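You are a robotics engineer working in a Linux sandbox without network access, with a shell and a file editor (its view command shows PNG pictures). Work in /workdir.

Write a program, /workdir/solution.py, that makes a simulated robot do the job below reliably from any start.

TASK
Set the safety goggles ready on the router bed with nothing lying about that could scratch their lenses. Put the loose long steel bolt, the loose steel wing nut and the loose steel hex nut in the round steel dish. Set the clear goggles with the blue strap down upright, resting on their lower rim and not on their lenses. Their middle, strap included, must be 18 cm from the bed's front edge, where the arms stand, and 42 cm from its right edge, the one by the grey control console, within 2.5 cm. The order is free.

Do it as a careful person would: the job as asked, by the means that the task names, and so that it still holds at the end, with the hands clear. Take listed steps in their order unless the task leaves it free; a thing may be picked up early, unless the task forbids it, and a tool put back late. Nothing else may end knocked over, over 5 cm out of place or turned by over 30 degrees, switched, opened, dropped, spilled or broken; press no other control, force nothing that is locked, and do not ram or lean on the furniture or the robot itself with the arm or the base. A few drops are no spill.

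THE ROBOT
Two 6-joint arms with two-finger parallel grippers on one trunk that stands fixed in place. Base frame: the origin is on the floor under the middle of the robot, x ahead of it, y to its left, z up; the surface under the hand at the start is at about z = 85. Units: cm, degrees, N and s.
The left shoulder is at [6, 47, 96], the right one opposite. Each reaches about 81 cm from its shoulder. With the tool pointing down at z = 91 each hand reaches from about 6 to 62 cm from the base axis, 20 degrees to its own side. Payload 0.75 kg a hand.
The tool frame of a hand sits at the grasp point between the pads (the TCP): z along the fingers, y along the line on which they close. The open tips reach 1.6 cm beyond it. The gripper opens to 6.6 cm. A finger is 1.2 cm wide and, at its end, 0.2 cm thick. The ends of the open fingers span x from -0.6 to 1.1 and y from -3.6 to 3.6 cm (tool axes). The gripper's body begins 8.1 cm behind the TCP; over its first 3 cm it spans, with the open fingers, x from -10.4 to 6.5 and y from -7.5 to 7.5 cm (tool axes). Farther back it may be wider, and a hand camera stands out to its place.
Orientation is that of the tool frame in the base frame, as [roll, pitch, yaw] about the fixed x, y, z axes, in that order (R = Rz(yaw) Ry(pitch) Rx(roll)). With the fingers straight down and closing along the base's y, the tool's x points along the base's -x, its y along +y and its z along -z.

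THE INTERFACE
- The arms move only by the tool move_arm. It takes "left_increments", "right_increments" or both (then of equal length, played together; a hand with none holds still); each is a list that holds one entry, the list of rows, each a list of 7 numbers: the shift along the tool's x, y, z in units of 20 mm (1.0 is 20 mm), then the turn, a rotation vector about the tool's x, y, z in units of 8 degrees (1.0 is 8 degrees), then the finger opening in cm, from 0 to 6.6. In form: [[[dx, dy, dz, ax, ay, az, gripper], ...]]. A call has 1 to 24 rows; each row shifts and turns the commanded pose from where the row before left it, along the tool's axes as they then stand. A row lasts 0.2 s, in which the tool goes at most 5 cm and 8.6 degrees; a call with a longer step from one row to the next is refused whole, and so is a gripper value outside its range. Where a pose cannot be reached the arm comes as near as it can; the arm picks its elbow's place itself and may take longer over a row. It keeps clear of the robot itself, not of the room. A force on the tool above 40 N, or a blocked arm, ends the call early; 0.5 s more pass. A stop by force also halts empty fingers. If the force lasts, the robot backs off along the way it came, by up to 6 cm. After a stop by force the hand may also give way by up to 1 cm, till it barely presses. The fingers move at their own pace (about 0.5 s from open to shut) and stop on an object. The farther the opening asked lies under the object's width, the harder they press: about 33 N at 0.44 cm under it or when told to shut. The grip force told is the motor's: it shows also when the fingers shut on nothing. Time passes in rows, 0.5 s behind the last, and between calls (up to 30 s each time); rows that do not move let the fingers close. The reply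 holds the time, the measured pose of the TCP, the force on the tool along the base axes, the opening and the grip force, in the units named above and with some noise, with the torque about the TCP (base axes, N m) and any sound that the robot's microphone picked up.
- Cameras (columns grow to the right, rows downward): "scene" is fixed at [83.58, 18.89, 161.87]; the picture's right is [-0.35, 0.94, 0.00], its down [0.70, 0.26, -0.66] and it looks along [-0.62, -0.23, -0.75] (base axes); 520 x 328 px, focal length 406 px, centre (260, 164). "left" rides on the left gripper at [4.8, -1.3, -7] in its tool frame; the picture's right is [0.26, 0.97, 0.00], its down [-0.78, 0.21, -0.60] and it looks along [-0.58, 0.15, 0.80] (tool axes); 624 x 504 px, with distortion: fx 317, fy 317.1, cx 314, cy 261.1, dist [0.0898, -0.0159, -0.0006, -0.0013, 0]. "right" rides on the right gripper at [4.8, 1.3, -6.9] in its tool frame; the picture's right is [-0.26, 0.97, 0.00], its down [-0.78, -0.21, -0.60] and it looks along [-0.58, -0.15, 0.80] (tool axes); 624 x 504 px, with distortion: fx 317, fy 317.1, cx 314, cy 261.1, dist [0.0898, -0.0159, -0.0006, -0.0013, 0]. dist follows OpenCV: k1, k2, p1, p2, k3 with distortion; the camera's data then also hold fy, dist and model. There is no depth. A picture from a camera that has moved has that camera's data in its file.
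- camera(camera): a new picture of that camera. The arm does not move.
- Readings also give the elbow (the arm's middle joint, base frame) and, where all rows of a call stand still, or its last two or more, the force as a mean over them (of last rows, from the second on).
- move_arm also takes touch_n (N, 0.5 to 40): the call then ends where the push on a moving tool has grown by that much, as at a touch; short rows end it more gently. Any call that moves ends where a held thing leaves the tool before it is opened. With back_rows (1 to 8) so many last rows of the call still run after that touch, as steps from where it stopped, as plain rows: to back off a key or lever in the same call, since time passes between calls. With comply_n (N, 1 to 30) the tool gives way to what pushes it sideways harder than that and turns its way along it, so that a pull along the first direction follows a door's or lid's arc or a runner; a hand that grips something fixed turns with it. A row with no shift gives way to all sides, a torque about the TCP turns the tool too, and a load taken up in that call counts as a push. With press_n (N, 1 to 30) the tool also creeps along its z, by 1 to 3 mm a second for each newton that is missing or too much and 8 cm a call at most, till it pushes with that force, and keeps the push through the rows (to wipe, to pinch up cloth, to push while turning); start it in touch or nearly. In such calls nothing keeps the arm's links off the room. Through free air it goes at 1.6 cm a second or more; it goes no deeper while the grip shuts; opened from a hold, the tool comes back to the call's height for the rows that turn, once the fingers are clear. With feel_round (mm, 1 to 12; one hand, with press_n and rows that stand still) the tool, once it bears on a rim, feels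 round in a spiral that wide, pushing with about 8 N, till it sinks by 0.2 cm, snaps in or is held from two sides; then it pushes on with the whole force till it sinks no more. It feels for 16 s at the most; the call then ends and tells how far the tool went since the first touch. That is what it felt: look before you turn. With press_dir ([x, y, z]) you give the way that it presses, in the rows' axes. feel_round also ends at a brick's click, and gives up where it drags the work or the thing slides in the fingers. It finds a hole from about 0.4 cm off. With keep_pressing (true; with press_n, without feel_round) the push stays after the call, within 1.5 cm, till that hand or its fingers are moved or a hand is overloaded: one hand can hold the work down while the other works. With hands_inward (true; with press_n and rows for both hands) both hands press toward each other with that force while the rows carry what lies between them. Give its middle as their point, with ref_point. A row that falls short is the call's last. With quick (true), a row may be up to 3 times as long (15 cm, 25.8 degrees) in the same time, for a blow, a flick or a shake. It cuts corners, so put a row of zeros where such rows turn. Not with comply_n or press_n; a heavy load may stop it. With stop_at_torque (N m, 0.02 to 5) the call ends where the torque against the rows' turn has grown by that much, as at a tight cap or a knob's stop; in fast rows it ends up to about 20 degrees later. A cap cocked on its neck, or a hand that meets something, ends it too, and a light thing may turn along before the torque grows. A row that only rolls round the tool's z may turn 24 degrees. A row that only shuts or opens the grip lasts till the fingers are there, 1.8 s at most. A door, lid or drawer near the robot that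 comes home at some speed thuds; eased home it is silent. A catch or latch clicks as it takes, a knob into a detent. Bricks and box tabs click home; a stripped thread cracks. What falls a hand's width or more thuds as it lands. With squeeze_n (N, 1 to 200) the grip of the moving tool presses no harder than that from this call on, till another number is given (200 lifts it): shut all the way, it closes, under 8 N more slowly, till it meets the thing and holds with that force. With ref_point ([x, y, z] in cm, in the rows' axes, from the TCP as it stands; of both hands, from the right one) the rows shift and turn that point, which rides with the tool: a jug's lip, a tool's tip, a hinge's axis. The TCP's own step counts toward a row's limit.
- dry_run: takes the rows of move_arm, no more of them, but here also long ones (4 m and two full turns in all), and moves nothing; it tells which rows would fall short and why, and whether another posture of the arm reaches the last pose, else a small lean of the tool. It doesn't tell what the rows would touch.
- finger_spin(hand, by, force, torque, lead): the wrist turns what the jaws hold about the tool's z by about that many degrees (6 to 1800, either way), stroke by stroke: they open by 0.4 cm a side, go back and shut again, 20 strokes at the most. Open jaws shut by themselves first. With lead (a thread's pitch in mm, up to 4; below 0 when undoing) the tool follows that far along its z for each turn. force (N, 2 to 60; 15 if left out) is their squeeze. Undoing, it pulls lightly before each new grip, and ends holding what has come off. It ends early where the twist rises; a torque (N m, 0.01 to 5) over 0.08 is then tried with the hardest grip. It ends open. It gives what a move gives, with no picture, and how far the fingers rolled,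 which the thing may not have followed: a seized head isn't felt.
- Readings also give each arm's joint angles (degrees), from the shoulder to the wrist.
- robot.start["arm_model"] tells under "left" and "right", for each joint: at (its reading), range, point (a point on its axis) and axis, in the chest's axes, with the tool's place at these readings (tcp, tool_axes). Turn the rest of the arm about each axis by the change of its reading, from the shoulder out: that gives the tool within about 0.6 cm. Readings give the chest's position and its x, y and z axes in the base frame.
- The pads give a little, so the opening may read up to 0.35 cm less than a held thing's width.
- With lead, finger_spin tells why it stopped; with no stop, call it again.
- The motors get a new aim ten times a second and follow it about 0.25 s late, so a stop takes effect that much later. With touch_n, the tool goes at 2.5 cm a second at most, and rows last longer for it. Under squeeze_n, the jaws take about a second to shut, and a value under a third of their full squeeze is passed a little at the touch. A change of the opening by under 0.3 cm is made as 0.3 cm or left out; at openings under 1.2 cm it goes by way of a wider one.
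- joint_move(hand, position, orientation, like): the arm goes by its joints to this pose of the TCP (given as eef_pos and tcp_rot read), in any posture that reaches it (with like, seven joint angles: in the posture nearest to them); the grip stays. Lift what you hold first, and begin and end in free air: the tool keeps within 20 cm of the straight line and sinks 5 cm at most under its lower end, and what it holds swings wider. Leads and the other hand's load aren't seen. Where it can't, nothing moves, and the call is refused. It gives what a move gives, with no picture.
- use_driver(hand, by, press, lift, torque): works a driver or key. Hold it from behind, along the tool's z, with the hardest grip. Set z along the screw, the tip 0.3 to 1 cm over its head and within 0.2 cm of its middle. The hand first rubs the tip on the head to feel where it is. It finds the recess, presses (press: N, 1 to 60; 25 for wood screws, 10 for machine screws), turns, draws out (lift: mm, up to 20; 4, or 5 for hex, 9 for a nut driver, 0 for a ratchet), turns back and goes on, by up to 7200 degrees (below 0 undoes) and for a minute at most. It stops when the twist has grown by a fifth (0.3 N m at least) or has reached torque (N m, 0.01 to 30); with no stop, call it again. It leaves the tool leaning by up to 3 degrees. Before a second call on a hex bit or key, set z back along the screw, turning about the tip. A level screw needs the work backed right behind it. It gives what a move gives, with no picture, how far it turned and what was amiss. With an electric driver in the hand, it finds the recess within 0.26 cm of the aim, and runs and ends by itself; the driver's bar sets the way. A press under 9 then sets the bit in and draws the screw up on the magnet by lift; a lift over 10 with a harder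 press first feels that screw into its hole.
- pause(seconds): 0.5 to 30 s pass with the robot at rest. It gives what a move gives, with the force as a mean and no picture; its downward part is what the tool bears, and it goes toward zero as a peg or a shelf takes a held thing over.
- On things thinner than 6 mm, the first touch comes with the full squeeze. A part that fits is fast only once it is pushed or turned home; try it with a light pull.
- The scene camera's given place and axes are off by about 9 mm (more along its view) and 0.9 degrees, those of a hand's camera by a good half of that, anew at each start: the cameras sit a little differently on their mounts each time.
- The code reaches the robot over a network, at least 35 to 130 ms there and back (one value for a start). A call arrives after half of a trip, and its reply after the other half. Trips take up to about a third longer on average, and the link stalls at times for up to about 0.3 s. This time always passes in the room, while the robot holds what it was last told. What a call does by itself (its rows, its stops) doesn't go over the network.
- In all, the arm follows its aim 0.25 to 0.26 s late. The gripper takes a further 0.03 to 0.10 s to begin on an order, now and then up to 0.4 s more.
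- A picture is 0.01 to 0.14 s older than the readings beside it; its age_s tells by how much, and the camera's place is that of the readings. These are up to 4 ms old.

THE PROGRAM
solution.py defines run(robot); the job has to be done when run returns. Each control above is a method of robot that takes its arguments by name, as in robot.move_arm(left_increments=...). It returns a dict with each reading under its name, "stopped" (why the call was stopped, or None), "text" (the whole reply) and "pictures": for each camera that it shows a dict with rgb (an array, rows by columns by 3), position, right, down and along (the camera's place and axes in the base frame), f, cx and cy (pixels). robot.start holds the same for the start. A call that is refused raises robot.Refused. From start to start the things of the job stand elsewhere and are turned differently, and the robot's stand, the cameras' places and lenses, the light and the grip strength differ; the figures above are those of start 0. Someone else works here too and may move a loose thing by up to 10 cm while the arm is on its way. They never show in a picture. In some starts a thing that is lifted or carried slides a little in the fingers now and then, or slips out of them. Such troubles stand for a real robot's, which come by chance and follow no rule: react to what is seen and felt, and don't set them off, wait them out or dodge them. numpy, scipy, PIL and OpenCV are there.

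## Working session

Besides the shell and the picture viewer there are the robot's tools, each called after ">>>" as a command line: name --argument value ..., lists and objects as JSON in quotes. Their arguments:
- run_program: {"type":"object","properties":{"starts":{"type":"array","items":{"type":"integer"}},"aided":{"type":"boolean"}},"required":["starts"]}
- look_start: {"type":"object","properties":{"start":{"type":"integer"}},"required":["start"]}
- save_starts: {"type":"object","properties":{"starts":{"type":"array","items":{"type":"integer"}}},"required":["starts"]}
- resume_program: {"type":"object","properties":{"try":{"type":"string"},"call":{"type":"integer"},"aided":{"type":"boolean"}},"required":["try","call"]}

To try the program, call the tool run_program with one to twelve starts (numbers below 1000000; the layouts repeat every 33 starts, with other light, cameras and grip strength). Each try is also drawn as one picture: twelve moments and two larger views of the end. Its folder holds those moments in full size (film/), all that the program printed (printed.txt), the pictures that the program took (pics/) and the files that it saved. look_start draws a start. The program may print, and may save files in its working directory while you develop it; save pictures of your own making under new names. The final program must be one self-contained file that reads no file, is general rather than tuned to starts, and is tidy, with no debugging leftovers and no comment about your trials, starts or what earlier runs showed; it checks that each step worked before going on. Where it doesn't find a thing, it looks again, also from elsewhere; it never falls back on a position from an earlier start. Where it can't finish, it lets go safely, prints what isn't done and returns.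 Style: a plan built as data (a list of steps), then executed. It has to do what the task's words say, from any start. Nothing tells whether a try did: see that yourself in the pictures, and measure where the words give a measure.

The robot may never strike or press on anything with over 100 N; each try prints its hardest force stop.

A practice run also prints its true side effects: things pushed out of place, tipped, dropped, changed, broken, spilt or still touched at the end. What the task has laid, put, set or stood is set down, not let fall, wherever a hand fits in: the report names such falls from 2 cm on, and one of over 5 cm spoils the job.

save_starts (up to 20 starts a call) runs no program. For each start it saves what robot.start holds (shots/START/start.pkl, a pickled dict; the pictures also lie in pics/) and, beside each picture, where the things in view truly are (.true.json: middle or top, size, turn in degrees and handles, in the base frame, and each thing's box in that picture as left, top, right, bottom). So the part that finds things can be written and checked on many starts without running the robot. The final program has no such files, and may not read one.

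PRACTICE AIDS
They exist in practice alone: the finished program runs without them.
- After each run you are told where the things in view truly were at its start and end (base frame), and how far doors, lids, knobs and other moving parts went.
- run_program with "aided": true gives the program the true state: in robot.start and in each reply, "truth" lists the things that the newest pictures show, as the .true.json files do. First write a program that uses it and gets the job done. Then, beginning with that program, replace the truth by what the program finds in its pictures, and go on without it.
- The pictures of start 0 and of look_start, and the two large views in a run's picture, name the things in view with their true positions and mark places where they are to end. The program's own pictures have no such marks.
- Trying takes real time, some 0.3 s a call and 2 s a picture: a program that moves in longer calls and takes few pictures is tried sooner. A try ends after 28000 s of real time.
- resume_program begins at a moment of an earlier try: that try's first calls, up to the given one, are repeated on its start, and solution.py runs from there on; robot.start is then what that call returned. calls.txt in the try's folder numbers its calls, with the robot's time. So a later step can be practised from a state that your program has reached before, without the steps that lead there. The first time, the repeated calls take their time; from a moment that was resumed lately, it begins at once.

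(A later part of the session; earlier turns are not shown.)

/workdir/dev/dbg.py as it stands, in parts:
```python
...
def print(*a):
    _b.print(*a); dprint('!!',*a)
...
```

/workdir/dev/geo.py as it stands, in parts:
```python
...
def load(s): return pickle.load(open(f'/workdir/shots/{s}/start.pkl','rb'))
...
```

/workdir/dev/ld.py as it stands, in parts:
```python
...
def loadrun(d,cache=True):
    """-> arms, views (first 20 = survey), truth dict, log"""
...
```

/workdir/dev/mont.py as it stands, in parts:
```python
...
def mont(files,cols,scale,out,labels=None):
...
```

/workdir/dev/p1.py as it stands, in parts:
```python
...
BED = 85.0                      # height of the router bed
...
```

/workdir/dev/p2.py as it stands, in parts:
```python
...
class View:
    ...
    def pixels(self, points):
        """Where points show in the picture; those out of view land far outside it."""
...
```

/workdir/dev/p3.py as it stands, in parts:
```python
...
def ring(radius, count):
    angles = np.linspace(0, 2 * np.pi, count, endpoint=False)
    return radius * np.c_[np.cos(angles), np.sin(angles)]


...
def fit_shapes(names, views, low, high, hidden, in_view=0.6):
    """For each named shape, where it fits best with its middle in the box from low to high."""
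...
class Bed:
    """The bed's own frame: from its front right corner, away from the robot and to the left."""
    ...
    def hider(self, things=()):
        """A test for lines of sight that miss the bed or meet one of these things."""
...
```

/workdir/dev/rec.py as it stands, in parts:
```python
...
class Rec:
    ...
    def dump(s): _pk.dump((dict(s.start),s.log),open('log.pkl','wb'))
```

>>> run_program --starts '[10,11,12,13,14,15,16,17,18,19,20,21]' --aided true

```text
start 10: the program ran to its end; ended at 306 s after 225 calls; force stops 0; side effects: none; picture: runs/011_start10/film.png
truly, at the start (base frame, cm): bolt middle [30.5, 27.7, 85.9], turned 114.0 degrees; steel parts dish middle [33.6, 5.6, 87.1], turned -168.0 degrees; wing nut middle [55.2, -3.0, 86.0], turned -102.0 degrees; nut middle [36.8, 27.1, 85.4], turned -46.0 degrees; safety goggles middle [37.0, -13.0, 88.7], turned 0.0 degrees; router bed front strip top [34.8, 1.0, 85.0], turned -90.0 degrees; locating pin middle [51.0, -12.5, 87.6], turned -90.0 degrees; tool setter pad middle [52.0, -19.0, 86.8], slid to -0.0 (shut 0.0, open 0.3); locating pin middle [54.0, -12.5, 87.6], turned -90.0 degrees; tool setter middle [52.0, -19.0, 85.8], turned -90.0 degrees; wing nut middle [55.9, 17.1, 87.6], turned -90.0 degrees; hold-down clamp middle [56.1, 17.1, 86.0], turned 91.0 degrees; clamp bolt middle [55.9, 17.1, 86.3], turned -90.0 degrees; pin block middle [55.5, -12.5, 86.0], turned -90.0 degrees; locating pin middle [57.0, -12.5, 87.6], turned -90.0 degrees; engraving router bit middle [53.8, -25.5, 87.3], turned -90.0 degrees
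truly, at the end (base frame, cm): bolt middle [31.8, 6.0, 87.3], turned 95.0 degrees; steel parts dish middle [33.6, 5.6, 87.1], turned -168.0 degrees; wing nut middle [36.3, 7.0, 87.4], turned -98.0 degrees; nut middle [35.0, 3.1, 86.8], turned -144.0 degrees; safety goggles middle [39.6, -29.8, 88.7], turned 4.0 degrees; router bed front strip top [34.8, 1.0, 85.0], turned -90.0 degrees; down jog key middle [51.6, -50.8, 90.3], slid to -0.0 (shut 0.0, open 0.3); program dial middle [53.5, -56.5, 90.9], turned to 180.0 degrees (shut 0.0, open 180.0); forward jog key middle [52.0, -45.3, 90.3], slid to -0.0 (shut 0.0, open 0.3); power switch middle [53.5, -65.5, 90.9], turned to 0.0 degrees (shut 0.0, open 90.0); right jog key middle [54.5, -48.0, 90.3], slid to -0.0 (shut 0.0, open 0.3); up jog key middle [57.2, -50.8, 90.3], slid to -0.0 (shut 0.0, open 0.3); left jog key middle [54.5, -42.6, 90.3], slid to -0.0 (shut 0.0, open 0.3); back jog key middle [57.0, -45.3, 90.3], slid to -0.0 (shut 0.0, open 0.3); pause key middle [60.8, -57.2, 90.3], slid to -0.0 (shut 0.0, open 0.3); home key middle [59.9, -45.3, 90.3], slid to -0.0 (shut 0.0, open 0.3)
truly, parts that move: tool setter pad slides from 0 (shut) to 3 (open) mm: -0 at the start, -0 to -0 on the way, -0 at the end; emergency stop button slides from 0 (shut) to 8 (open) mm: 0 at the start, 0 to 0 on the way, 0 at the end; down jog key slides from 0 (shut) to 3 (open) mm: -0 at the start, -0 to -0 on the way, -0 at the end; pause key slides from 0 (shut) to 3 (open) mm: -0 at the start, -0 to -0 on the way, -0 at the end; up jog key slides from 0 (shut) to 3 (open) mm: -0 at the start, -0 to -0 on the way, -0 at the end; right jog key slides from 0 (shut) to 3 (open) mm: -0 at the start, -0 to -0 on the way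, -0 at the end; start key slides from 0 (shut) to 3 (open) mm: -0 at the start, -0 to -0 on the way, -0 at the end; forward jog key slides from 0 (shut) to 3 (open) mm: -0 at the start, -0 to -0 on the way, -0 at the end
calibrated on 1151 matches, to 0.29 px
all done

start 11: the program ran to its end; ended at 1816 s after 1294 calls; force stops 0; side effects: none; picture: runs/011_start11/film.png
truly, at the start (base frame, cm): bolt middle [36.1, 24.6, 85.9], turned -59.0 degrees; steel parts dish middle [31.8, 7.4, 87.1], turned 84.0 degrees; wing nut middle [44.6, 5.4, 86.0], turned 120.0 degrees; nut middle [43.4, 19.3, 85.4], turned 138.0 degrees; safety goggles middle [37.0, -13.0, 88.7], turned 0.0 degrees; router bed front strip top [34.8, 1.0, 85.0], turned -90.0 degrees; locating pin middle [51.0, -12.5, 87.6], turned -90.0 degrees; wing nut middle [55.9, 17.1, 87.6], turned -90.0 degrees; locating pin middle [54.0, -12.5, 87.6], turned -90.0 degrees; hold-down clamp middle [56.1, 17.1, 86.0], turned 91.0 degrees; tool setter pad middle [52.0, -19.0, 86.8], slid to -0.0 (shut 0.0, open 0.3); clamp bolt middle [55.9, 17.1, 86.3], turned -90.0 degrees; tool setter middle [52.0, -19.0, 85.8], turned -90.0 degrees; pin block middle [55.5, -12.5, 86.0], turned -90.0 degrees; locating pin middle [57.0, -12.5, 87.6], turned -90.0 degrees; engraving router bit middle [53.8, -25.5, 87.3], turned -90.0 degrees
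truly, at the end (base frame, cm): bolt middle [37.7, 20.5, 85.6], turned -64.0 degrees; steel parts dish middle [31.8, 7.4, 87.1], turned 84.0 degrees; wing nut middle [29.1, 8.6, 87.4], turned 110.0 degrees; nut middle [42.3, 16.8, 85.4], turned 150.0 degrees; safety goggles middle [39.8, -29.9, 88.7], turned 2.0 degrees; router bed front strip top [34.8, 1.0, 85.0], turned -90.0 degrees; down jog key middle [51.6, -50.8, 90.3], slid to -0.0 (shut 0.0, open 0.3); program dial middle [53.5, -56.5, 90.9], turned to 180.0 degrees (shut 0.0, open 180.0); power switch middle [53.5, -65.5, 90.9], turned to 0.0 degrees (shut 0.0, open 90.0); right jog key middle [54.5, -48.0, 90.3], slid to -0.0 (shut 0.0, open 0.3); up jog key middle [57.2, -50.8, 90.3], slid to -0.0 (shut 0.0, open 0.3); back jog key middle [57.0, -45.3, 90.3], slid to -0.0 (shut 0.0, open 0.3); pause key middle [60.8, -57.2, 90.3], slid to -0.0 (shut 0.0, open 0.3); home key middle [59.9, -45.3, 90.3], slid to -0.0 (shut 0.0, open 0.3); emergency stop button middle [62.2, -65.5, 92.0], slid to 0.0 (shut 0.0, open 0.8); start key middle [64.0, -57.2, 90.3], slid to -0.0 (shut 0.0, open 0.3)
truly, parts that move: tool setter pad slides from 0 (shut) to 3 (open) mm: -0 at the start, -0 to -0 on the way, -0 at the end; start key slides from 0 (shut) to 3 (open) mm: -0 at the start, -0 to -0 on the way, -0 at the end; back jog key slides from 0 (shut) to 3 (open) mm: -0 at the start, -0 to -0 on the way, -0 at the end; left jog key slides from 0 (shut) to 3 (open) mm: -0 at the start, -0 to -0 on the way, -0 at the end; home key slides from 0 (shut) to 3 (open) mm: -0 at the start, -0 to -0 on the way, -0 at the end; program dial turns from 0 (shut) to 180 (open) degrees: 180 at the start, 180 to 180 on the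 way, 180 at the end; emergency stop button slides from 0 (shut) to 8 (open) mm: 0 at the start, 0 to 0 on the way, 0 at the end; down jog key slides from 0 (shut) to 3 (open) mm: -0 at the start, -0 to -0 on the way, -0 at the end
calibrated on 946 matches, to 0.33 px
put the wing nut in the dish: the dish is no longer where it was
put the wing nut in the dish: the dish is no longer where it was
put the bolt in the dish: the dish is no longer where it was
put the bolt in the dish: the left arm stopped: stopped in row 4 (left hand): the held thing left the tool; the commanded pose is now the measured one
put the bolt in the dish: the dish is no longer where it was
put the bolt in the dish: the dish is no longer where it was
put the hex nut in the dish: the left arm stopped: stopped in row 6 (left hand): the held thing left the tool; the commanded pose is now the measured one
put the hex nut in the dish: the dish is no longer where it was
put the hex nut in the dish: the dish is no longer where it was
put the hex nut in the dish: the dish is no longer where it was
put the bolt in the dish: the dish is no longer where it was
put the bolt in the dish: the dish is no longer where it was
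put the bolt in the dish: the dish is no longer where it was
put the bolt in the dish: the dish is no longer where it was
put the hex nut in the dish: the dish is no longer where it was
put the hex nut in the dish: the dish is no longer where it was
put the hex nut in the dish: the dish is no longer where it was
put the hex nut in the dish: the dish is no longer where it was
put the bolt in the dish: the dish is no longer where it was
put the bolt in the dish: the dish is no longer where it was
put the bolt in the dish: the left arm stopped: stopped in row 7 (left hand): the held thing left the tool; the commanded pose is now the measured one
put the bolt in the dish: the dish is no longer where it was
put the hex nut in the dish: the dish is no longer where it was
put the hex nut in the dish: the dish is no longer where it was
put the hex nut in the dish: the dish is no longer where it was
put the hex nut in the dish: the dish is no longer where it was
not done: put the bolt in the dish; put the hex nut in the dish

start 12: the program ran to its end; ended at 336 s after 246 calls; force stops 0; side effects: none; picture: runs/011_start12/film.png
truly, at the start (base frame, cm): bolt middle [36.9, 33.5, 85.9], turned 156.0 degrees; steel parts dish middle [40.6, 6.3, 87.1], turned 66.0 degrees; wing nut middle [54.4, 7.1, 86.0], turned -21.0 degrees; nut middle [46.1, 24.2, 85.4], turned 74.0 degrees; safety goggles middle [37.0, -13.0, 88.7], turned 0.0 degrees; router bed front strip top [34.8, 1.0, 85.0], turned -90.0 degrees; locating pin middle [51.0, -12.5, 87.6], turned -90.0 degrees; wing nut middle [55.9, 17.1, 87.6], turned -90.0 degrees; hold-down clamp middle [56.1, 17.1, 86.0], turned 91.0 degrees; tool setter pad middle [52.0, -19.0, 86.8], slid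 to -0.0 (shut 0.0, open 0.3); locating pin middle [54.0, -12.5, 87.6], turned -90.0 degrees; clamp bolt middle [55.9, 17.1, 86.3], turned -90.0 degrees; tool setter middle [52.0, -19.0, 85.8], turned -90.0 degrees; pin block middle [55.5, -12.5, 86.0], turned -90.0 degrees; locating pin middle [57.0, -12.5, 87.6], turned -90.0 degrees; engraving router bit middle [53.8, -25.5, 87.3], turned -90.0 degrees
truly, at the end (base frame, cm): bolt middle [43.0, 8.1, 87.3], turned 133.0 degrees; steel parts dish middle [40.6, 6.3, 87.1], turned 66.0 degrees; wing nut middle [40.7, 3.4, 87.4], turned -45.0 degrees; nut middle [37.8, 6.5, 86.8], turned -93.0 degrees; safety goggles middle [39.4, -30.1, 88.7], turned 4.0 degrees; router bed front strip top [34.8, 1.0, 85.0], turned -90.0 degrees; down jog key middle [51.6, -50.8, 90.3], slid to -0.0 (shut 0.0, open 0.3); program dial middle [53.5, -56.5, 90.9], turned to 180.0 degrees (shut 0.0, open 180.0); power switch middle [53.5, -65.5, 90.9], turned to 0.0 degrees (shut 0.0, open 90.0); right jog key middle [54.5, -48.0, 90.3], slid to -0.0 (shut 0.0, open 0.3); up jog key middle [57.2, -50.8, 90.3], slid to -0.0 (shut 0.0, open 0.3); back jog key middle [57.0, -45.3, 90.3], slid to -0.0 (shut 0.0, open 0.3); pause key middle [60.8, -57.2, 90.3], slid to -0.0 (shut 0.0, open 0.3); home key middle [59.9, -45.3, 90.3], slid to -0.0 (shut 0.0, open 0.3); emergency stop button middle [62.2, -65.5, 92.0], slid to 0.0 (shut 0.0, open 0.8); start key middle [64.0, -57.2, 90.3], slid to -0.0 (shut 0.0, open 0.3)
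truly, parts that move: tool setter pad slides from 0 (shut) to 3 (open) mm: -0 at the start, -0 to -0 on the way, -0 at the end; emergency stop button slides from 0 (shut) to 8 (open) mm: 0 at the start, 0 to 0 on the way, 0 at the end; pause key slides from 0 (shut) to 3 (open) mm: -0 at the start, -0 to -0 on the way, -0 at the end; up jog key slides from 0 (shut) to 3 (open) mm: -0 at the start, -0 to -0 on the way, -0 at the end; right jog key slides from 0 (shut) to 3 (open) mm: -0 at the start, -0 to -0 on the way, -0 at the end; start key slides from 0 (shut) to 3 (open) mm: -0 at the start, -0 to -0 on the way, -0 at the end; forward jog key slides from 0 (shut) to 3 (open) mm: -0 at the start, -0 to -0 on the way, -0 at the end; program dial turns from 0 (shut) to 180 (open) degrees: 180 at the start, 180 to 180 on the way, 180 at the end
calibrated on 1517 matches, to 0.63 px
put the hex nut in the dish: the fingers do not hold the hex nut
all done

start 13: the program ran to its end; ended at 314 s after 216 calls; force stops 0; side effects: none; picture: runs/011_start13/film.png
truly, at the start (base frame, cm): bolt middle [39.2, 18.0, 85.9], turned -138.0 degrees; steel parts dish middle [30.4, 4.8, 87.1], turned 95.0 degrees; wing nut middle [53.8, 8.5, 86.0], turned 171.0 degrees; nut middle [38.6, 34.9, 85.4], turned 17.0 degrees; safety goggles middle [37.0, -13.0, 88.7], turned 0.0 degrees; router bed front strip top [34.8, 1.0, 85.0], turned -90.0 degrees; wing nut middle [55.9, 17.1, 87.6], turned -90.0 degrees; locating pin middle [51.0, -12.5, 87.6], turned -90.0 degrees; hold-down clamp middle [56.1, 17.1, 86.0], turned 91.0 degrees; clamp bolt middle [55.9, 17.1, 86.3], turned -90.0 degrees; locating pin middle [54.0, -12.5, 87.6], turned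 -90.0 degrees; tool setter pad middle [52.0, -19.0, 86.8], slid to -0.0 (shut 0.0, open 0.3); tool setter middle [52.0, -19.0, 85.8], turned -90.0 degrees; pin block middle [55.5, -12.5, 86.0], turned -90.0 degrees; locating pin middle [57.0, -12.5, 87.6], turned -90.0 degrees; engraving router bit middle [53.8, -25.5, 87.3], turned -90.0 degrees
truly, at the end (base frame, cm): bolt middle [29.7, 6.4, 87.3], turned -171.0 degrees; steel parts dish middle [30.4, 4.8, 87.1], turned 95.0 degrees; wing nut middle [32.1, 2.1, 87.4], turned 135.0 degrees; nut middle [27.7, 3.3, 86.8], turned -28.0 degrees; safety goggles middle [39.9, -30.2, 88.7], turned 1.0 degrees; router bed front strip top [34.8, 1.0, 85.0], turned -90.0 degrees; down jog key middle [51.6, -50.8, 90.3], slid to -0.0 (shut 0.0, open 0.3); program dial middle [53.5, -56.5, 90.9], turned to 180.0 degrees (shut 0.0, open 180.0); power switch middle [53.5, -65.5, 90.9], turned to 0.0 degrees (shut 0.0, open 90.0); forward jog key middle [52.0, -45.3, 90.3], slid to -0.0 (shut 0.0, open 0.3); right jog key middle [54.5, -48.0, 90.3], slid to -0.0 (shut 0.0, open 0.3); up jog key middle [57.2, -50.8, 90.3], slid to -0.0 (shut 0.0, open 0.3); left jog key middle [54.5, -42.6, 90.3], slid to -0.0 (shut 0.0, open 0.3); back jog key middle [57.0, -45.3, 90.3], slid to -0.0 (shut 0.0, open 0.3); pause key middle [60.8, -57.2, 90.3], slid to -0.0 (shut 0.0, open 0.3); home key middle [59.9, -45.3, 90.3], slid to -0.0 (shut 0.0, open 0.3)
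truly, parts that move: tool setter pad slides from 0 (shut) to 3 (open) mm: -0 at the start, -0 to -0 on the way, -0 at the end; emergency stop button slides from 0 (shut) to 8 (open) mm: 0 at the start, 0 to 0 on the way, 0 at the end; pause key slides from 0 (shut) to 3 (open) mm: -0 at the start, -0 to -0 on the way, -0 at the end; up jog key slides from 0 (shut) to 3 (open) mm: -0 at the start, -0 to -0 on the way, -0 at the end; right jog key slides from 0 (shut) to 3 (open) mm: -0 at the start, -0 to -0 on the way, -0 at the end; start key slides from 0 (shut) to 3 (open) mm: -0 at the start, -0 to -0 on the way, -0 at the end; forward jog key slides from 0 (shut) to 3 (open) mm: -0 at the start, -0 to -0 on the way, -0 at the end; program dial turns from 0 (shut) to 180 (open) degrees: 180 at the start, 180 to 180 on the way, 180 at the end
calibrated on 1249 matches, to 0.30 px
all done

start 14: the program ran to its end; ended at 333 s after 247 calls; force stops 0; side effects: none; picture: runs/011_start14/film.png
truly, at the start (base frame, cm): bolt middle [33.8, 27.5, 85.9], turned -109.0 degrees; steel parts dish middle [43.3, 7.3, 87.1], turned -162.0 degrees; wing nut middle [58.5, 5.7, 86.0], turned 85.0 degrees; nut middle [44.7, 24.5, 85.4], turned -125.0 degrees; safety goggles middle [41.5, -21.0, 88.7], turned 91.0 degrees; router bed front strip top [39.8, 1.0, 85.0], turned -90.0 degrees; locating pin middle [56.0, -12.5, 87.6], turned -90.0 degrees; wing nut middle [60.9, 17.1, 87.6], turned -90.0 degrees; hold-down clamp middle [61.1, 17.1, 86.0], turned 91.0 degrees; clamp bolt middle [60.9, 17.1, 86.3], turned -90.0 degrees; tool setter pad middle [57.0, -19.0, 86.8], slid to -0.0 (shut 0.0, open 0.3); locating pin middle [59.0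, -12.5, 87.6], turned -90.0 degrees; tool setter middle [57.0, -19.0, 85.8], turned -90.0 degrees; pin block middle [60.5, -12.5, 86.0], turned -90.0 degrees; engraving router bit middle [58.8, -25.5, 87.3], turned -90.0 degrees; locating pin middle [62.0, -12.5, 87.6], turned -90.0 degrees
truly, at the end (base frame, cm): bolt middle [42.0, 8.1, 87.3], turned -105.0 degrees; steel parts dish middle [43.3, 7.3, 87.1], turned -162.0 degrees; wing nut middle [46.0, 5.7, 87.4], turned 93.0 degrees; nut middle [44.9, 10.0, 86.8], turned -125.0 degrees; safety goggles middle [45.0, -30.4, 88.7], turned 94.0 degrees; router bed front strip top [39.8, 1.0, 85.0], turned -90.0 degrees; down jog key middle [56.6, -50.8, 90.3], slid to -0.0 (shut 0.0, open 0.3); program dial middle [58.5, -56.5, 90.9], turned to 180.0 degrees (shut 0.0, open 180.0); forward jog key middle [57.0, -45.3, 90.3], slid to -0.0 (shut 0.0, open 0.3); power switch middle [58.5, -65.5, 90.9], turned to 0.0 degrees (shut 0.0, open 90.0); right jog key middle [59.5, -48.0, 90.3], slid to -0.0 (shut 0.0, open 0.3); up jog key middle [62.2, -50.8, 90.3], slid to -0.0 (shut 0.0, open 0.3); back jog key middle [62.0, -45.3, 90.3], slid to -0.0 (shut 0.0, open 0.3); pause key middle [65.8, -57.2, 90.3], slid to -0.0 (shut 0.0, open 0.3); home key middle [64.9, -45.3, 90.3], slid to -0.0 (shut 0.0, open 0.3); emergency stop button middle [67.2, -65.5, 92.0], slid to 0.0 (shut 0.0, open 0.8)
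truly, parts that move: tool setter pad slides from 0 (shut) to 3 (open) mm: -0 at the start, -0 to -0 on the way, -0 at the end; power switch turns from 0 (shut) to 90 (open) degrees: 0 at the start, 0 to 0 on the way, 0 at the end; program dial turns from 0 (shut) to 180 (open) degrees: 180 at the start, 180 to 180 on the way, 180 at the end; emergency stop button slides from 0 (shut) to 8 (open) mm: 0 at the start, 0 to 0 on the way, 0 at the end; down jog key slides from 0 (shut) to 3 (open) mm: -0 at the start, -0 to -0 on the way, -0 at the end; forward jog key slides from 0 (shut) to 3 (open) mm: -0 at the start, -0 to -0 on the way, -0 at the end; up jog key slides from 0 (shut) to 3 (open) mm: -0 at the start, -0 to -0 on the way, -0 at the end; pause key slides from 0 (shut) to 3 (open) mm: -0 at the start, -0 to -0 on the way, -0 at the end
calibrated on 939 matches, to 0.41 px
put the hex nut in the dish: the fingers do not hold the hex nut
all done

start 15: the program ran to its end; ended at 380 s after 281 calls; force stops 0; side effects: none; picture: runs/011_start15/film.png
truly, at the start (base frame, cm): bolt middle [27.4, 11.2, 85.9], turned 140.0 degrees; steel parts dish middle [41.1, 0.5, 87.1], turned -3.0 degrees; wing nut middle [52.1, -6.8, 86.0], turned 146.0 degrees; nut middle [40.9, 11.1, 85.4], turned -24.0 degrees; safety goggles middle [37.0, -18.0, 88.7], turned 0.0 degrees; router bed front strip top [34.8, -4.0, 85.0], turned -90.0 degrees; locating pin middle [51.0, -17.5, 87.6], turned -90.0 degrees; tool setter pad middle [52.0, -24.0, 86.8], slid to -0.0 (shut 0.0, open 0.3); locating pin middle [54.0, -17.5, 87.6], turned -90.0 degrees; tool setter middle [52.0, -24.0, 85.8], turned -90.0 degrees; pin block middle [55.5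, -17.5, 86.0], turned -90.0 degrees; locating pin middle [57.0, -17.5, 87.6], turned -90.0 degrees; engraving router bit middle [53.8, -30.5, 87.3], turned -90.0 degrees; wing nut middle [55.9, 12.1, 87.6], turned -90.0 degrees; bit rack middle [55.2, -30.5, 86.0], turned -90.0 degrees; locating pin middle [60.0, -17.5, 87.6], turned -90.0 degrees
truly, at the end (base frame, cm): bolt middle [40.5, 2.6, 87.3], turned 163.0 degrees; steel parts dish middle [41.1, 0.4, 87.1], turned -3.0 degrees; wing nut middle [42.5, -2.2, 87.4], turned -179.0 degrees; nut middle [38.5, -1.1, 86.8], turned 42.0 degrees; safety goggles middle [39.8, -35.0, 88.7], turned 2.0 degrees; router bed front strip top [34.8, -4.0, 85.0], turned -90.0 degrees; down jog key middle [51.6, -55.8, 90.3], slid to -0.0 (shut 0.0, open 0.3); forward jog key middle [52.0, -50.3, 90.3], slid to -0.0 (shut 0.0, open 0.3); program dial middle [53.5, -61.5, 90.9], turned to 180.0 degrees (shut 0.0, open 180.0); right jog key middle [54.5, -53.0, 90.3], slid to -0.0 (shut 0.0, open 0.3); left jog key middle [54.5, -47.6, 90.3], slid to -0.0 (shut 0.0, open 0.3); up jog key middle [57.2, -55.8, 90.3], slid to -0.0 (shut 0.0, open 0.3); power switch middle [53.5, -70.5, 90.9], turned to 0.0 degrees (shut 0.0, open 90.0); back jog key middle [57.0, -50.3, 90.3], slid to -0.0 (shut 0.0, open 0.3); home key middle [59.9, -50.3, 90.3], slid to -0.0 (shut 0.0, open 0.3); pause key middle [60.8, -62.2, 90.3], slid to -0.0 (shut 0.0, open 0.3)
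truly, parts that move: tool setter pad slides from 0 (shut) to 3 (open) mm: -0 at the start, -0 to -0 on the way, -0 at the end; power switch turns from 0 (shut) to 90 (open) degrees: 0 at the start, 0 to 0 on the way, 0 at the end; program dial turns from 0 (shut) to 180 (open) degrees: 180 at the start, 180 to 180 on the way, 180 at the end; down jog key slides from 0 (shut) to 3 (open) mm: -0 at the start, -0 to -0 on the way, -0 at the end; emergency stop button slides from 0 (shut) to 8 (open) mm: 0 at the start, 0 to 0 on the way, 0 at the end; pause key slides from 0 (shut) to 3 (open) mm: -0 at the start, -0 to -0 on the way, -0 at the end; up jog key slides from 0 (shut) to 3 (open) mm: -0 at the start, -0 to -0 on the way, -0 at the end; right jog key slides from 0 (shut) to 3 (open) mm: -0 at the start, -0 to -0 on the way, -0 at the end
calibrated on 916 matches, to 0.28 px
put the bolt in the dish: the dish is no longer where it was
all done

start 16: the program ran to its end; ended at 310 s after 226 calls; force stops 0; side effects: none; picture: runs/011_start16/film.png
truly, at the start (base frame, cm): bolt middle [40.8, 28.2, 85.9], turned -160.0 degrees; steel parts dish middle [33.7, 0.5, 87.1], turned 177.0 degrees; wing nut middle [54.9, -8.4, 86.0], turned 23.0 degrees; nut middle [46.5, 4.4, 85.4], turned -27.0 degrees; safety goggles middle [37.0, -18.0, 88.7], turned 0.0 degrees; router bed front strip top [34.7, -4.0, 85.0], turned -90.0 degrees; wing nut middle [55.9, 12.1, 87.6], turned -90.0 degrees; locating pin middle [51.0, -17.5, 87.6], turned -90.0 degrees; hold-down clamp middle [56.1, 12.1, 86.0], turned 91.0 degrees; clamp bolt middle [55.9, 12.1, 86.3], turned -90.0 degrees; locating pin middle [54.0, -17.5, 87.6], turned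 -90.0 degrees; tool setter pad middle [52.0, -24.0, 86.8], slid to -0.0 (shut 0.0, open 0.3); tool setter middle [52.0, -24.0, 85.8], turned -90.0 degrees; pin block middle [55.5, -17.5, 86.0], turned -90.0 degrees; locating pin middle [57.0, -17.5, 87.6], turned -90.0 degrees; engraving router bit middle [53.8, -30.5, 87.3], turned -90.0 degrees
truly, at the end (base frame, cm): bolt middle [34.2, -0.9, 87.3], turned -161.0 degrees; steel parts dish middle [33.7, 0.5, 87.1], turned 177.0 degrees; wing nut middle [31.0, 1.7, 87.4], turned 60.0 degrees; nut middle [34.8, 3.4, 86.8], turned -23.0 degrees; safety goggles middle [39.9, -34.9, 88.7], turned 4.0 degrees; router bed front strip top [34.7, -4.0, 85.0], turned -90.0 degrees; down jog key middle [51.6, -55.8, 90.3], slid to -0.0 (shut 0.0, open 0.3); forward jog key middle [52.0, -50.3, 90.3], slid to -0.0 (shut 0.0, open 0.3); program dial middle [53.5, -61.5, 90.9], turned to 180.0 degrees (shut 0.0, open 180.0); right jog key middle [54.5, -53.0, 90.3], slid to -0.0 (shut 0.0, open 0.3); left jog key middle [54.5, -47.6, 90.3], slid to -0.0 (shut 0.0, open 0.3); up jog key middle [57.2, -55.8, 90.3], slid to -0.0 (shut 0.0, open 0.3); back jog key middle [57.0, -50.3, 90.3], slid to -0.0 (shut 0.0, open 0.3); power switch middle [53.5, -70.5, 90.9], turned to 0.0 degrees (shut 0.0, open 90.0); home key middle [59.9, -50.3, 90.3], slid to -0.0 (shut 0.0, open 0.3); pause key middle [60.8, -62.2, 90.3], slid to -0.0 (shut 0.0, open 0.3)
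truly, parts that move: tool setter pad slides from 0 (shut) to 3 (open) mm: -0 at the start, -0 to -0 on the way, -0 at the end; pause key slides from 0 (shut) to 3 (open) mm: -0 at the start, -0 to -0 on the way, -0 at the end; up jog key slides from 0 (shut) to 3 (open) mm: -0 at the start, -0 to -0 on the way, -0 at the end; right jog key slides from 0 (shut) to 3 (open) mm: -0 at the start, -0 to -0 on the way, -0 at the end; start key slides from 0 (shut) to 3 (open) mm: -0 at the start, -0 to -0 on the way, -0 at the end; power switch turns from 0 (shut) to 90 (open) degrees: 0 at the start, 0 to 0 on the way, 0 at the end; program dial turns from 0 (shut) to 180 (open) degrees: 180 at the start, 180 to 180 on the way, 180 at the end; down jog key slides from 0 (shut) to 3 (open) mm: -0 at the start, -0 to -0 on the way, -0 at the end
calibrated on 921 matches, to 0.35 px
all done

start 17: the program ran to its end; ended at 327 s after 236 calls; force stops 0; side effects: none; picture: runs/011_start17/film.png
truly, at the start (base frame, cm): bolt middle [35.5, 25.2, 85.9], turned -100.0 degrees; steel parts dish middle [40.1, 3.9, 87.1], turned -88.0 degrees; wing nut middle [51.2, 5.9, 86.0], turned 49.0 degrees; nut middle [37.9, 16.9, 85.4], turned -85.0 degrees; safety goggles middle [37.0, -13.0, 88.7], turned 0.0 degrees; router bed front strip top [34.8, 1.0, 85.0], turned -90.0 degrees; locating pin middle [51.0, -12.5, 87.6], turned -90.0 degrees; locating pin middle [54.0, -12.5, 87.6], turned -90.0 degrees; tool setter pad middle [52.0, -19.0, 86.8], slid to -0.0 (shut 0.0, open 0.3); tool setter middle [52.0, -19.0, 85.8], turned -90.0 degrees; wing nut middle [55.9, 17.1, 87.6], turned -90.0 degrees; pin block middle [55.5, -12.5, 86.0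], turned -90.0 degrees; hold-down clamp middle [56.1, 17.1, 86.0], turned 91.0 degrees; locating pin middle [57.0, -12.5, 87.6], turned -90.0 degrees; clamp bolt middle [55.9, 17.1, 86.3], turned -90.0 degrees; engraving router bit middle [53.8, -25.5, 87.3], turned -90.0 degrees
truly, at the end (base frame, cm): bolt middle [38.6, 5.0, 87.3], turned -90.0 degrees; steel parts dish middle [40.1, 3.9, 87.1], turned -88.0 degrees; wing nut middle [41.5, 1.3, 87.4], turned 59.0 degrees; nut middle [41.8, 6.7, 86.8], turned -61.0 degrees; safety goggles middle [39.9, -29.9, 88.7], turned 0.0 degrees; router bed front strip top [34.8, 1.0, 85.0], turned -90.0 degrees; down jog key middle [51.6, -50.8, 90.3], slid to -0.0 (shut 0.0, open 0.3); program dial middle [53.5, -56.5, 90.9], turned to 180.0 degrees (shut 0.0, open 180.0); power switch middle [53.5, -65.5, 90.9], turned to 0.0 degrees (shut 0.0, open 90.0); forward jog key middle [52.0, -45.3, 90.3], slid to -0.0 (shut 0.0, open 0.3); right jog key middle [54.5, -48.0, 90.3], slid to -0.0 (shut 0.0, open 0.3); up jog key middle [57.2, -50.8, 90.3], slid to -0.0 (shut 0.0, open 0.3); left jog key middle [54.5, -42.6, 90.3], slid to -0.0 (shut 0.0, open 0.3); back jog key middle [57.0, -45.3, 90.3], slid to -0.0 (shut 0.0, open 0.3); pause key middle [60.8, -57.2, 90.3], slid to -0.0 (shut 0.0, open 0.3); home key middle [59.9, -45.3, 90.3], slid to -0.0 (shut 0.0, open 0.3)
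truly, parts that move: tool setter pad slides from 0 (shut) to 3 (open) mm: -0 at the start, -0 to -0 on the way, -0 at the end; program dial turns from 0 (shut) to 180 (open) degrees: 180 at the start, 180 to 180 on the way, 180 at the end; emergency stop button slides from 0 (shut) to 8 (open) mm: 0 at the start, 0 to 0 on the way, 0 at the end; down jog key slides from 0 (shut) to 3 (open) mm: -0 at the start, -0 to -0 on the way, -0 at the end; pause key slides from 0 (shut) to 3 (open) mm: -0 at the start, -0 to -0 on the way, -0 at the end; up jog key slides from 0 (shut) to 3 (open) mm: -0 at the start, -0 to -0 on the way, -0 at the end; right jog key slides from 0 (shut) to 3 (open) mm: -0 at the start, -0 to -0 on the way, -0 at the end; start key slides from 0 (shut) to 3 (open) mm: -0 at the start, -0 to -0 on the way, -0 at the end
calibrated on 1230 matches, to 0.30 px
put the bolt in the dish: the last look did not show the bolt in the expected place
all done

start 18: the program ran to its end; ended at 885 s after 641 calls; force stops 0; side effects: none; picture: runs/011_start18/film.png
truly, at the start (base frame, cm): bolt middle [33.5, 29.4, 85.9], turned 86.0 degrees; steel parts dish middle [27.8, 10.2, 87.1], turned 89.0 degrees; wing nut middle [53.1, 11.2, 86.0], turned -108.0 degrees; nut middle [43.5, 23.5, 85.4], turned -44.0 degrees; safety goggles middle [32.1, -7.9, 88.7], turned 0.0 degrees; router bed front strip top [34.8, 6.0, 85.0], turned -90.0 degrees; locating pin middle [51.0, -7.5, 87.6], turned -90.0 degrees; tool setter pad middle [52.0, -14.0, 86.8], slid to -0.0 (shut 0.0, open 0.3); wing nut middle [55.9, 22.1, 87.6], turned -90.0 degrees; tool setter middle [52.0, -14.0, 85.8], turned -90.0 degrees; locating pin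 middle [54.0, -7.5, 87.6], turned -90.0 degrees; hold-down clamp middle [56.1, 22.1, 86.0], turned 91.0 degrees; clamp bolt middle [55.9, 22.1, 86.3], turned -90.0 degrees; engraving router bit middle [53.8, -20.5, 87.3], turned -90.0 degrees; pin block middle [55.5, -7.5, 86.0], turned -90.0 degrees; locating pin middle [57.0, -7.5, 87.6], turned -90.0 degrees
truly, at the end (base frame, cm): bolt middle [29.4, 9.4, 87.3], turned 75.0 degrees; steel parts dish middle [27.8, 10.2, 87.1], turned 89.0 degrees; wing nut middle [25.2, 8.7, 87.4], turned 178.0 degrees; nut middle [26.6, 12.8, 86.8], turned -42.0 degrees; safety goggles middle [39.8, -25.0, 88.7], turned 2.0 degrees; router bed front strip top [34.8, 6.0, 85.0], turned -90.0 degrees; power switch middle [53.5, -60.5, 90.9], turned to 0.0 degrees (shut 0.0, open 90.0); program dial middle [53.5, -51.5, 90.9], turned to 180.0 degrees (shut 0.0, open 180.0); down jog key middle [51.6, -45.8, 90.3], slid to -0.0 (shut 0.0, open 0.3); forward jog key middle [52.0, -40.3, 90.3], slid to -0.0 (shut 0.0, open 0.3); right jog key middle [54.5, -43.0, 90.3], slid to -0.0 (shut 0.0, open 0.3); up jog key middle [57.2, -45.8, 90.3], slid to -0.0 (shut 0.0, open 0.3); pause key middle [60.8, -52.2, 90.3], slid to -0.0 (shut 0.0, open 0.3); emergency stop button middle [62.2, -60.5, 92.0], slid to 0.0 (shut 0.0, open 0.8); left jog key middle [54.5, -37.6, 90.3], slid to -0.0 (shut 0.0, open 0.3); back jog key middle [57.0, -40.3, 90.3], slid to -0.0 (shut 0.0, open 0.3)
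truly, parts that move: tool setter pad slides from 0 (shut) to 3 (open) mm: -0 at the start, -0 to -0 on the way, -0 at the end; power switch turns from 0 (shut) to 90 (open) degrees: 0 at the start, 0 to 0 on the way, 0 at the end; program dial turns from 0 (shut) to 180 (open) degrees: 180 at the start, 180 to 180 on the way, 180 at the end; emergency stop button slides from 0 (shut) to 8 (open) mm: 0 at the start, 0 to 0 on the way, 0 at the end; down jog key slides from 0 (shut) to 3 (open) mm: -0 at the start, -0 to -0 on the way, -0 at the end; pause key slides from 0 (shut) to 3 (open) mm: -0 at the start, -0 to -0 on the way, -0 at the end; up jog key slides from 0 (shut) to 3 (open) mm: -0 at the start, -0 to -0 on the way, -0 at the end; start key slides from 0 (shut) to 3 (open) mm: -0 at the start, -0 to -0 on the way, -0 at the end
calibrated on 1502 matches, to 0.28 px
put the wing nut in the dish: the dish is no longer where it was
put the wing nut in the dish: the dish is no longer where it was
put the wing nut in the dish: the dish is no longer where it was
put the wing nut in the dish: the dish is no longer where it was
put the bolt in the dish: the dish is no longer where it was
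put the bolt in the dish: the dish is no longer where it was
put the hex nut in the dish: the dish is no longer where it was
put the hex nut in the dish: the dish is no longer where it was
put the hex nut in the dish: the dish is no longer where it was
all done

start 19: the program ran to its end; ended at 298 s after 218 calls; force stops 0; side effects: none; picture: runs/011_start19/film.png
truly, at the start (base frame, cm): bolt middle [36.9, 19.1, 85.9], turned -119.0 degrees; steel parts dish middle [34.1, 6.7, 87.1], turned 5.0 degrees; wing nut middle [53.2, 8.4, 86.0], turned -64.0 degrees; nut middle [30.8, 23.0, 85.4], turned 169.0 degrees; safety goggles middle [31.8, -19.6, 88.7], turned 0.0 degrees; router bed front strip top [34.8, 1.0, 85.0], turned -90.0 degrees; locating pin middle [51.0, -12.5, 87.6], turned -90.0 degrees; locating pin middle [54.0, -12.5, 87.6], turned -90.0 degrees; wing nut middle [55.9, 17.1, 87.6], turned -90.0 degrees; tool setter pad middle [52.0, -19.0, 86.8], slid to -0.0 (shut 0.0, open 0.3); tool setter middle [52.0, -19.0, 85.8], turned -90.0 degrees; hold-down clamp middle [56.1, 17.1, 86.0], turned 91.0 degrees; clamp bolt middle [55.9, 17.1, 86.3], turned -90.0 degrees; pin block middle [55.5, -12.5, 86.0], turned -90.0 degrees; locating pin middle [57.0, -12.5, 87.6], turned -90.0 degrees; engraving router bit middle [53.8, -25.5, 87.3], turned -90.0 degrees
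truly, at the end (base frame, cm): bolt middle [36.2, 4.8, 87.3], turned -132.0 degrees; steel parts dish middle [34.1, 6.7, 87.1], turned 5.0 degrees; wing nut middle [31.1, 6.7, 87.4], turned -84.0 degrees; nut middle [35.7, 9.3, 86.8], turned -179.0 degrees; safety goggles middle [39.9, -30.0, 88.7], turned 2.0 degrees; router bed front strip top [34.8, 1.0, 85.0], turned -90.0 degrees; down jog key middle [51.6, -50.8, 90.3], slid to -0.0 (shut 0.0, open 0.3); program dial middle [53.5, -56.5, 90.9], turned to 180.0 degrees (shut 0.0, open 180.0); power switch middle [53.5, -65.5, 90.9], turned to 0.0 degrees (shut 0.0, open 90.0); forward jog key middle [52.0, -45.3, 90.3], slid to -0.0 (shut 0.0, open 0.3); right jog key middle [54.5, -48.0, 90.3], slid to -0.0 (shut 0.0, open 0.3); up jog key middle [57.2, -50.8, 90.3], slid to -0.0 (shut 0.0, open 0.3); left jog key middle [54.5, -42.6, 90.3], slid to -0.0 (shut 0.0, open 0.3); back jog key middle [57.0, -45.3, 90.3], slid to -0.0 (shut 0.0, open 0.3); pause key middle [60.8, -57.2, 90.3], slid to -0.0 (shut 0.0, open 0.3); home key middle [59.9, -45.3, 90.3], slid to -0.0 (shut 0.0, open 0.3)
truly, parts that move: tool setter pad slides from 0 (shut) to 3 (open) mm: -0 at the start, -0 to -0 on the way, -0 at the end; program dial turns from 0 (shut) to 180 (open) degrees: 180 at the start, 180 to 180 on the way, 180 at the end; emergency stop button slides from 0 (shut) to 8 (open) mm: 0 at the start, 0 to 0 on the way, 0 at the end; down jog key slides from 0 (shut) to 3 (open) mm: -0 at the start, -0 to -0 on the way, -0 at the end; pause key slides from 0 (shut) to 3 (open) mm: -0 at the start, -0 to -0 on the way, -0 at the end; up jog key slides from 0 (shut) to 3 (open) mm: -0 at the start, -0 to -0 on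 the way, -0 at the end; right jog key slides from 0 (shut) to 3 (open) mm: -0 at the start, -0 to -0 on the way, -0 at the end; start key slides from 0 (shut) to 3 (open) mm: -0 at the start, -0 to -0 on the way, -0 at the end
calibrated on 989 matches, to 0.35 px
all done

start 20: the program ran to its end; ended at 335 s after 243 calls; force stops 0; side effects: none; picture: runs/011_start20/film.png
truly, at the start (base frame, cm): bolt middle [26.5, 21.1, 85.9], turned 148.0 degrees; steel parts dish middle [31.7, 5.8, 87.1], turned 96.0 degrees; wing nut middle [50.3, -2.2, 86.0], turned 157.0 degrees; nut middle [42.5, 16.2, 85.4], turned 131.0 degrees; safety goggles middle [35.2, -14.8, 88.7], turned -180.0 degrees; router bed front strip top [34.8, 1.0, 85.0], turned -90.0 degrees; locating pin middle [51.0, -12.5, 87.6], turned -90.0 degrees; tool setter pad middle [52.0, -19.0, 86.8], slid to -0.0 (shut 0.0, open 0.3); locating pin middle [54.0, -12.5, 87.6], turned -90.0 degrees; tool setter middle [52.0, -19.0, 85.8], turned -90.0 degrees; wing nut middle [55.9, 17.1, 87.6], turned -90.0 degrees; hold-down clamp middle [56.1, 17.1, 86.0], turned 91.0 degrees; clamp bolt middle [55.9, 17.1, 86.3], turned -90.0 degrees; pin block middle [55.5, -12.5, 86.0], turned -90.0 degrees; engraving router bit middle [53.8, -25.5, 87.3], turned -90.0 degrees; locating pin middle [57.0, -12.5, 87.6], turned -90.0 degrees
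truly, at the end (base frame, cm): bolt middle [30.0, 5.0, 87.3], turned 135.0 degrees; steel parts dish middle [31.7, 5.8, 87.1], turned 96.0 degrees; wing nut middle [34.8, 5.5, 87.4], turned 135.0 degrees; nut middle [31.7, 8.6, 86.8], turned 141.0 degrees; safety goggles middle [40.0, -29.9, 88.7], turned 180.0 degrees; router bed front strip top [34.8, 1.0, 85.0], turned -90.0 degrees; down jog key middle [51.6, -50.8, 90.3], slid to -0.0 (shut 0.0, open 0.3); program dial middle [53.5, -56.5, 90.9], turned to 180.0 degrees (shut 0.0, open 180.0); power switch middle [53.5, -65.5, 90.9], turned to 0.0 degrees (shut 0.0, open 90.0); forward jog key middle [52.0, -45.3, 90.3], slid to -0.0 (shut 0.0, open 0.3); right jog key middle [54.5, -48.0, 90.3], slid to -0.0 (shut 0.0, open 0.3); up jog key middle [57.2, -50.8, 90.3], slid to -0.0 (shut 0.0, open 0.3); back jog key middle [57.0, -45.3, 90.3], slid to -0.0 (shut 0.0, open 0.3); pause key middle [60.8, -57.2, 90.3], slid to -0.0 (shut 0.0, open 0.3); home key middle [59.9, -45.3, 90.3], slid to -0.0 (shut 0.0, open 0.3); emergency stop button middle [62.2, -65.5, 92.0], slid to 0.0 (shut 0.0, open 0.8)
truly, parts that move: tool setter pad slides from 0 (shut) to 3 (open) mm: -0 at the start, -0 to -0 on the way, -0 at the end; power switch turns from 0 (shut) to 90 (open) degrees: 0 at the start, 0 to 0 on the way, 0 at the end; program dial turns from 0 (shut) to 180 (open) degrees: 180 at the start, 180 to 180 on the way, 180 at the end; emergency stop button slides from 0 (shut) to 8 (open) mm: 0 at the start, 0 to 0 on the way, 0 at the end; down jog key slides from 0 (shut) to 3 (open) mm: -0 at the start, -0 to -0 on the way, -0 at the end; home key slides from 0 (shut) to 3 (open) mm: -0 at the start,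 -0 to -0 on the way, -0 at the end; forward jog key slides from 0 (shut) to 3 (open) mm: -0 at the start, -0 to -0 on the way, -0 at the end; right jog key slides from 0 (shut) to 3 (open) mm: -0 at the start, -0 to -0 on the way, -0 at the end
calibrated on 1312 matches, to 0.24 px
put the bolt in the dish: the fingers do not hold the bolt
all done

start 21: the program ran to its end; ended at 352 s after 248 calls; force stops 0; side effects: none; picture: runs/011_start21/film.png
truly, at the start (base frame, cm): bolt middle [36.3, 31.0, 85.9], turned -151.0 degrees; steel parts dish middle [29.4, 14.4, 87.1], turned 92.0 degrees; wing nut middle [50.8, 3.5, 86.0], turned -62.0 degrees; nut middle [40.3, 21.7, 85.4], turned 17.0 degrees; safety goggles middle [37.0, -8.0, 88.7], turned 0.0 degrees; router bed front strip top [34.8, 6.0, 85.0], turned -90.0 degrees; locating pin middle [51.0, -7.5, 87.6], turned -90.0 degrees; locating pin middle [54.0, -7.5, 87.6], turned -90.0 degrees; tool setter pad middle [52.0, -14.0, 86.8], slid to -0.0 (shut 0.0, open 0.3); tool setter middle [52.0, -14.0, 85.8], turned -90.0 degrees; pin block middle [55.5, -7.5, 86.0], turned -90.0 degrees; locating pin middle [57.0, -7.5, 87.6], turned -90.0 degrees; engraving router bit middle [53.8, -20.5, 87.3], turned -90.0 degrees; locating pin middle [60.0, -7.5, 87.6], turned -90.0 degrees; bit rack middle [55.2, -20.5, 86.0], turned -90.0 degrees; ball-nose router bit middle [56.6, -20.5, 87.3], turned -90.0 degrees
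truly, at the end (base frame, cm): bolt middle [27.7, 15.4, 87.3], turned -150.0 degrees; steel parts dish middle [29.4, 14.4, 87.1], turned 92.0 degrees; wing nut middle [30.9, 11.9, 87.4], turned -63.0 degrees; nut middle [32.3, 14.4, 86.8], turned -72.0 degrees; safety goggles middle [39.7, -24.8, 88.7], turned 3.0 degrees; router bed front strip top [34.8, 6.0, 85.0], turned -90.0 degrees; program dial middle [53.5, -51.5, 90.9], turned to 180.0 degrees (shut 0.0, open 180.0); power switch middle [53.5, -60.5, 90.9], turned to 0.0 degrees (shut 0.0, open 90.0); down jog key middle [51.6, -45.8, 90.3], slid to -0.0 (shut 0.0, open 0.3); forward jog key middle [52.0, -40.3, 90.3], slid to -0.0 (shut 0.0, open 0.3); right jog key middle [54.5, -43.0, 90.3], slid to -0.0 (shut 0.0, open 0.3); up jog key middle [57.2, -45.8, 90.3], slid to -0.0 (shut 0.0, open 0.3); pause key middle [60.8, -52.2, 90.3], slid to -0.0 (shut 0.0, open 0.3); left jog key middle [54.5, -37.6, 90.3], slid to -0.0 (shut 0.0, open 0.3); emergency stop button middle [62.2, -60.5, 92.0], slid to 0.0 (shut 0.0, open 0.8); back jog key middle [57.0, -40.3, 90.3], slid to -0.0 (shut 0.0, open 0.3)
truly, parts that move: tool setter pad slides from 0 (shut) to 3 (open) mm: -0 at the start, -0 to -0 on the way, -0 at the end; emergency stop button slides from 0 (shut) to 8 (open) mm: 0 at the start, 0 to 0 on the way, 0 at the end; down jog key slides from 0 (shut) to 3 (open) mm: -0 at the start, -0 to -0 on the way, -0 at the end; pause key slides from 0 (shut) to 3 (open) mm: -0 at the start, -0 to -0 on the way, -0 at the end; start key slides from 0 (shut) to 3 (open) mm: -0 at the start, -0 to -0 on the way, -0 at the end; up jog key slides from 0 (shut) to 3 (open) mm: -0 at the start, -0 to -0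 on the way, -0 at the end; right jog key slides from 0 (shut) to 3 (open) mm: -0 at the start, -0 to -0 on the way, -0 at the end; forward jog key slides from 0 (shut) to 3 (open) mm: -0 at the start, -0 to -0 on the way, -0 at the end
calibrated on 1290 matches, to 0.30 px
put the bolt in the dish: the fingers do not hold the bolt
all done
```

```bash
cd /workdir/dev; grep -h "glance dish" ../runs/011_start11/dbg.txt | head -4;  grep -h "glance dish" ../runs/011_start18/dbg.txt | head -2; grep -h "glance dish" ../runs/011_start15/dbg.txt; cat > col.py <<'EOF'
# collect the glances at the dish of all runs
from ld import *
out=[]
for d in sorted(glob.glob('/workdir/runs/009*')+glob.glob('/workdir/runs/01[01]*')):
    arms,V,T,log=loadrun(d)
    bed=Bed(V[:20]); c=np.array(T['steel parts dish']['middle'][:2]) if 'middle' in T['steel parts dish'] else None
    dish=fit_shapes(['dish'],V[:20],c-2,c+2,bed.hider())['dish']
    g=np.array(T['safety goggles']['middle'][:2]); gg=fit_shapes(['goggles'],V[:20],g-2,g+2,bed.hider())['goggles']
    for a in arms: a.robot=None; a.reply=None
    vs=[v for v in V if v.gap<4][:5]
    for v in vs: out.append((d[-11:],v,bed,dish,gg))
pickle.dump(out,open('gl.pkl','wb'))
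EOF
python3 col.py | tail -1; cat > e21.py <<'EOF'
from ld import *
G=pickle.load(open('gl.pkl','rb'));ims=[];lab=[]
for n,v,bed,dish,gg in G:
    t=fit_shapes(['dish'],[v],dish.place-1,dish.place+1,bed.hider([gg]),in_view=0.25)['dish']
    if t.score<0.7 and lab.count(n)<4:
        im=(255*(v.rgb[...,::-1]/255)**.7).astype(np.uint8)
        for q in v.pixels(np.c_[ring(7.5,80)+dish.place,np.full(80,BED+4.2)]): cv2.circle(im,tuple(int(x) for x in q),2,(0,255,0),-1)
        L=v.layers; ims+=[im,cv2.cvtColor(np.uint8(np.clip(L[...,0]*L[...,3]*200+40*L[...,3],0,255)),cv2.COLOR_GRAY2BGR)]; lab+=[n,n]
        print(n,round(t.score,2))
mont(ims[:16],4,0.5,'o.png',lab)
EOF
python3 e21.py
```

```text
61 glance dish [-0.13 -0.02] 1 0.47
106 glance dish [ 0.38 -0.18] -6 0.48
151 glance dish [-0.09 -0.1 ] -1 0.72
187 glance dish [ 0.12 -0.02] -6 0.58
59 glance dish [1.54 1.68] -2 0.48
103 glance dish [1.28 1.25] -3 0.52
60 glance dish [-0.53  0.2 ] -3 0.96
102 glance dish [0.46 0.54] -3 0.6
147 glance dish [0.34 0.23] -7 0.62
188 glance dish [-0.16 -0.02] -4 0.9
calibrated on 881 matches, to 0.35 pxTraceback (most recent call last):
  File "/workdir/dev/col.py", line 7, in <module>
    dish=fit_shapes(['dish'],V[:20],c-2,c+2,bed.hider())['dish']
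                                    ~^~
TypeError: unsupported operand type(s) for -: 'NoneType' and 'int'
Traceback (most recent call last):
  File "/workdir/dev/e21.py", line 2, in <module>
    G=pickle.load(open('gl.pkl','rb'));ims=[];lab=[]
                  ~~~~^^^^^^^^^^^^^^^
FileNotFoundError: [Errno 2] No such file or directory: 'gl.pkl'
```

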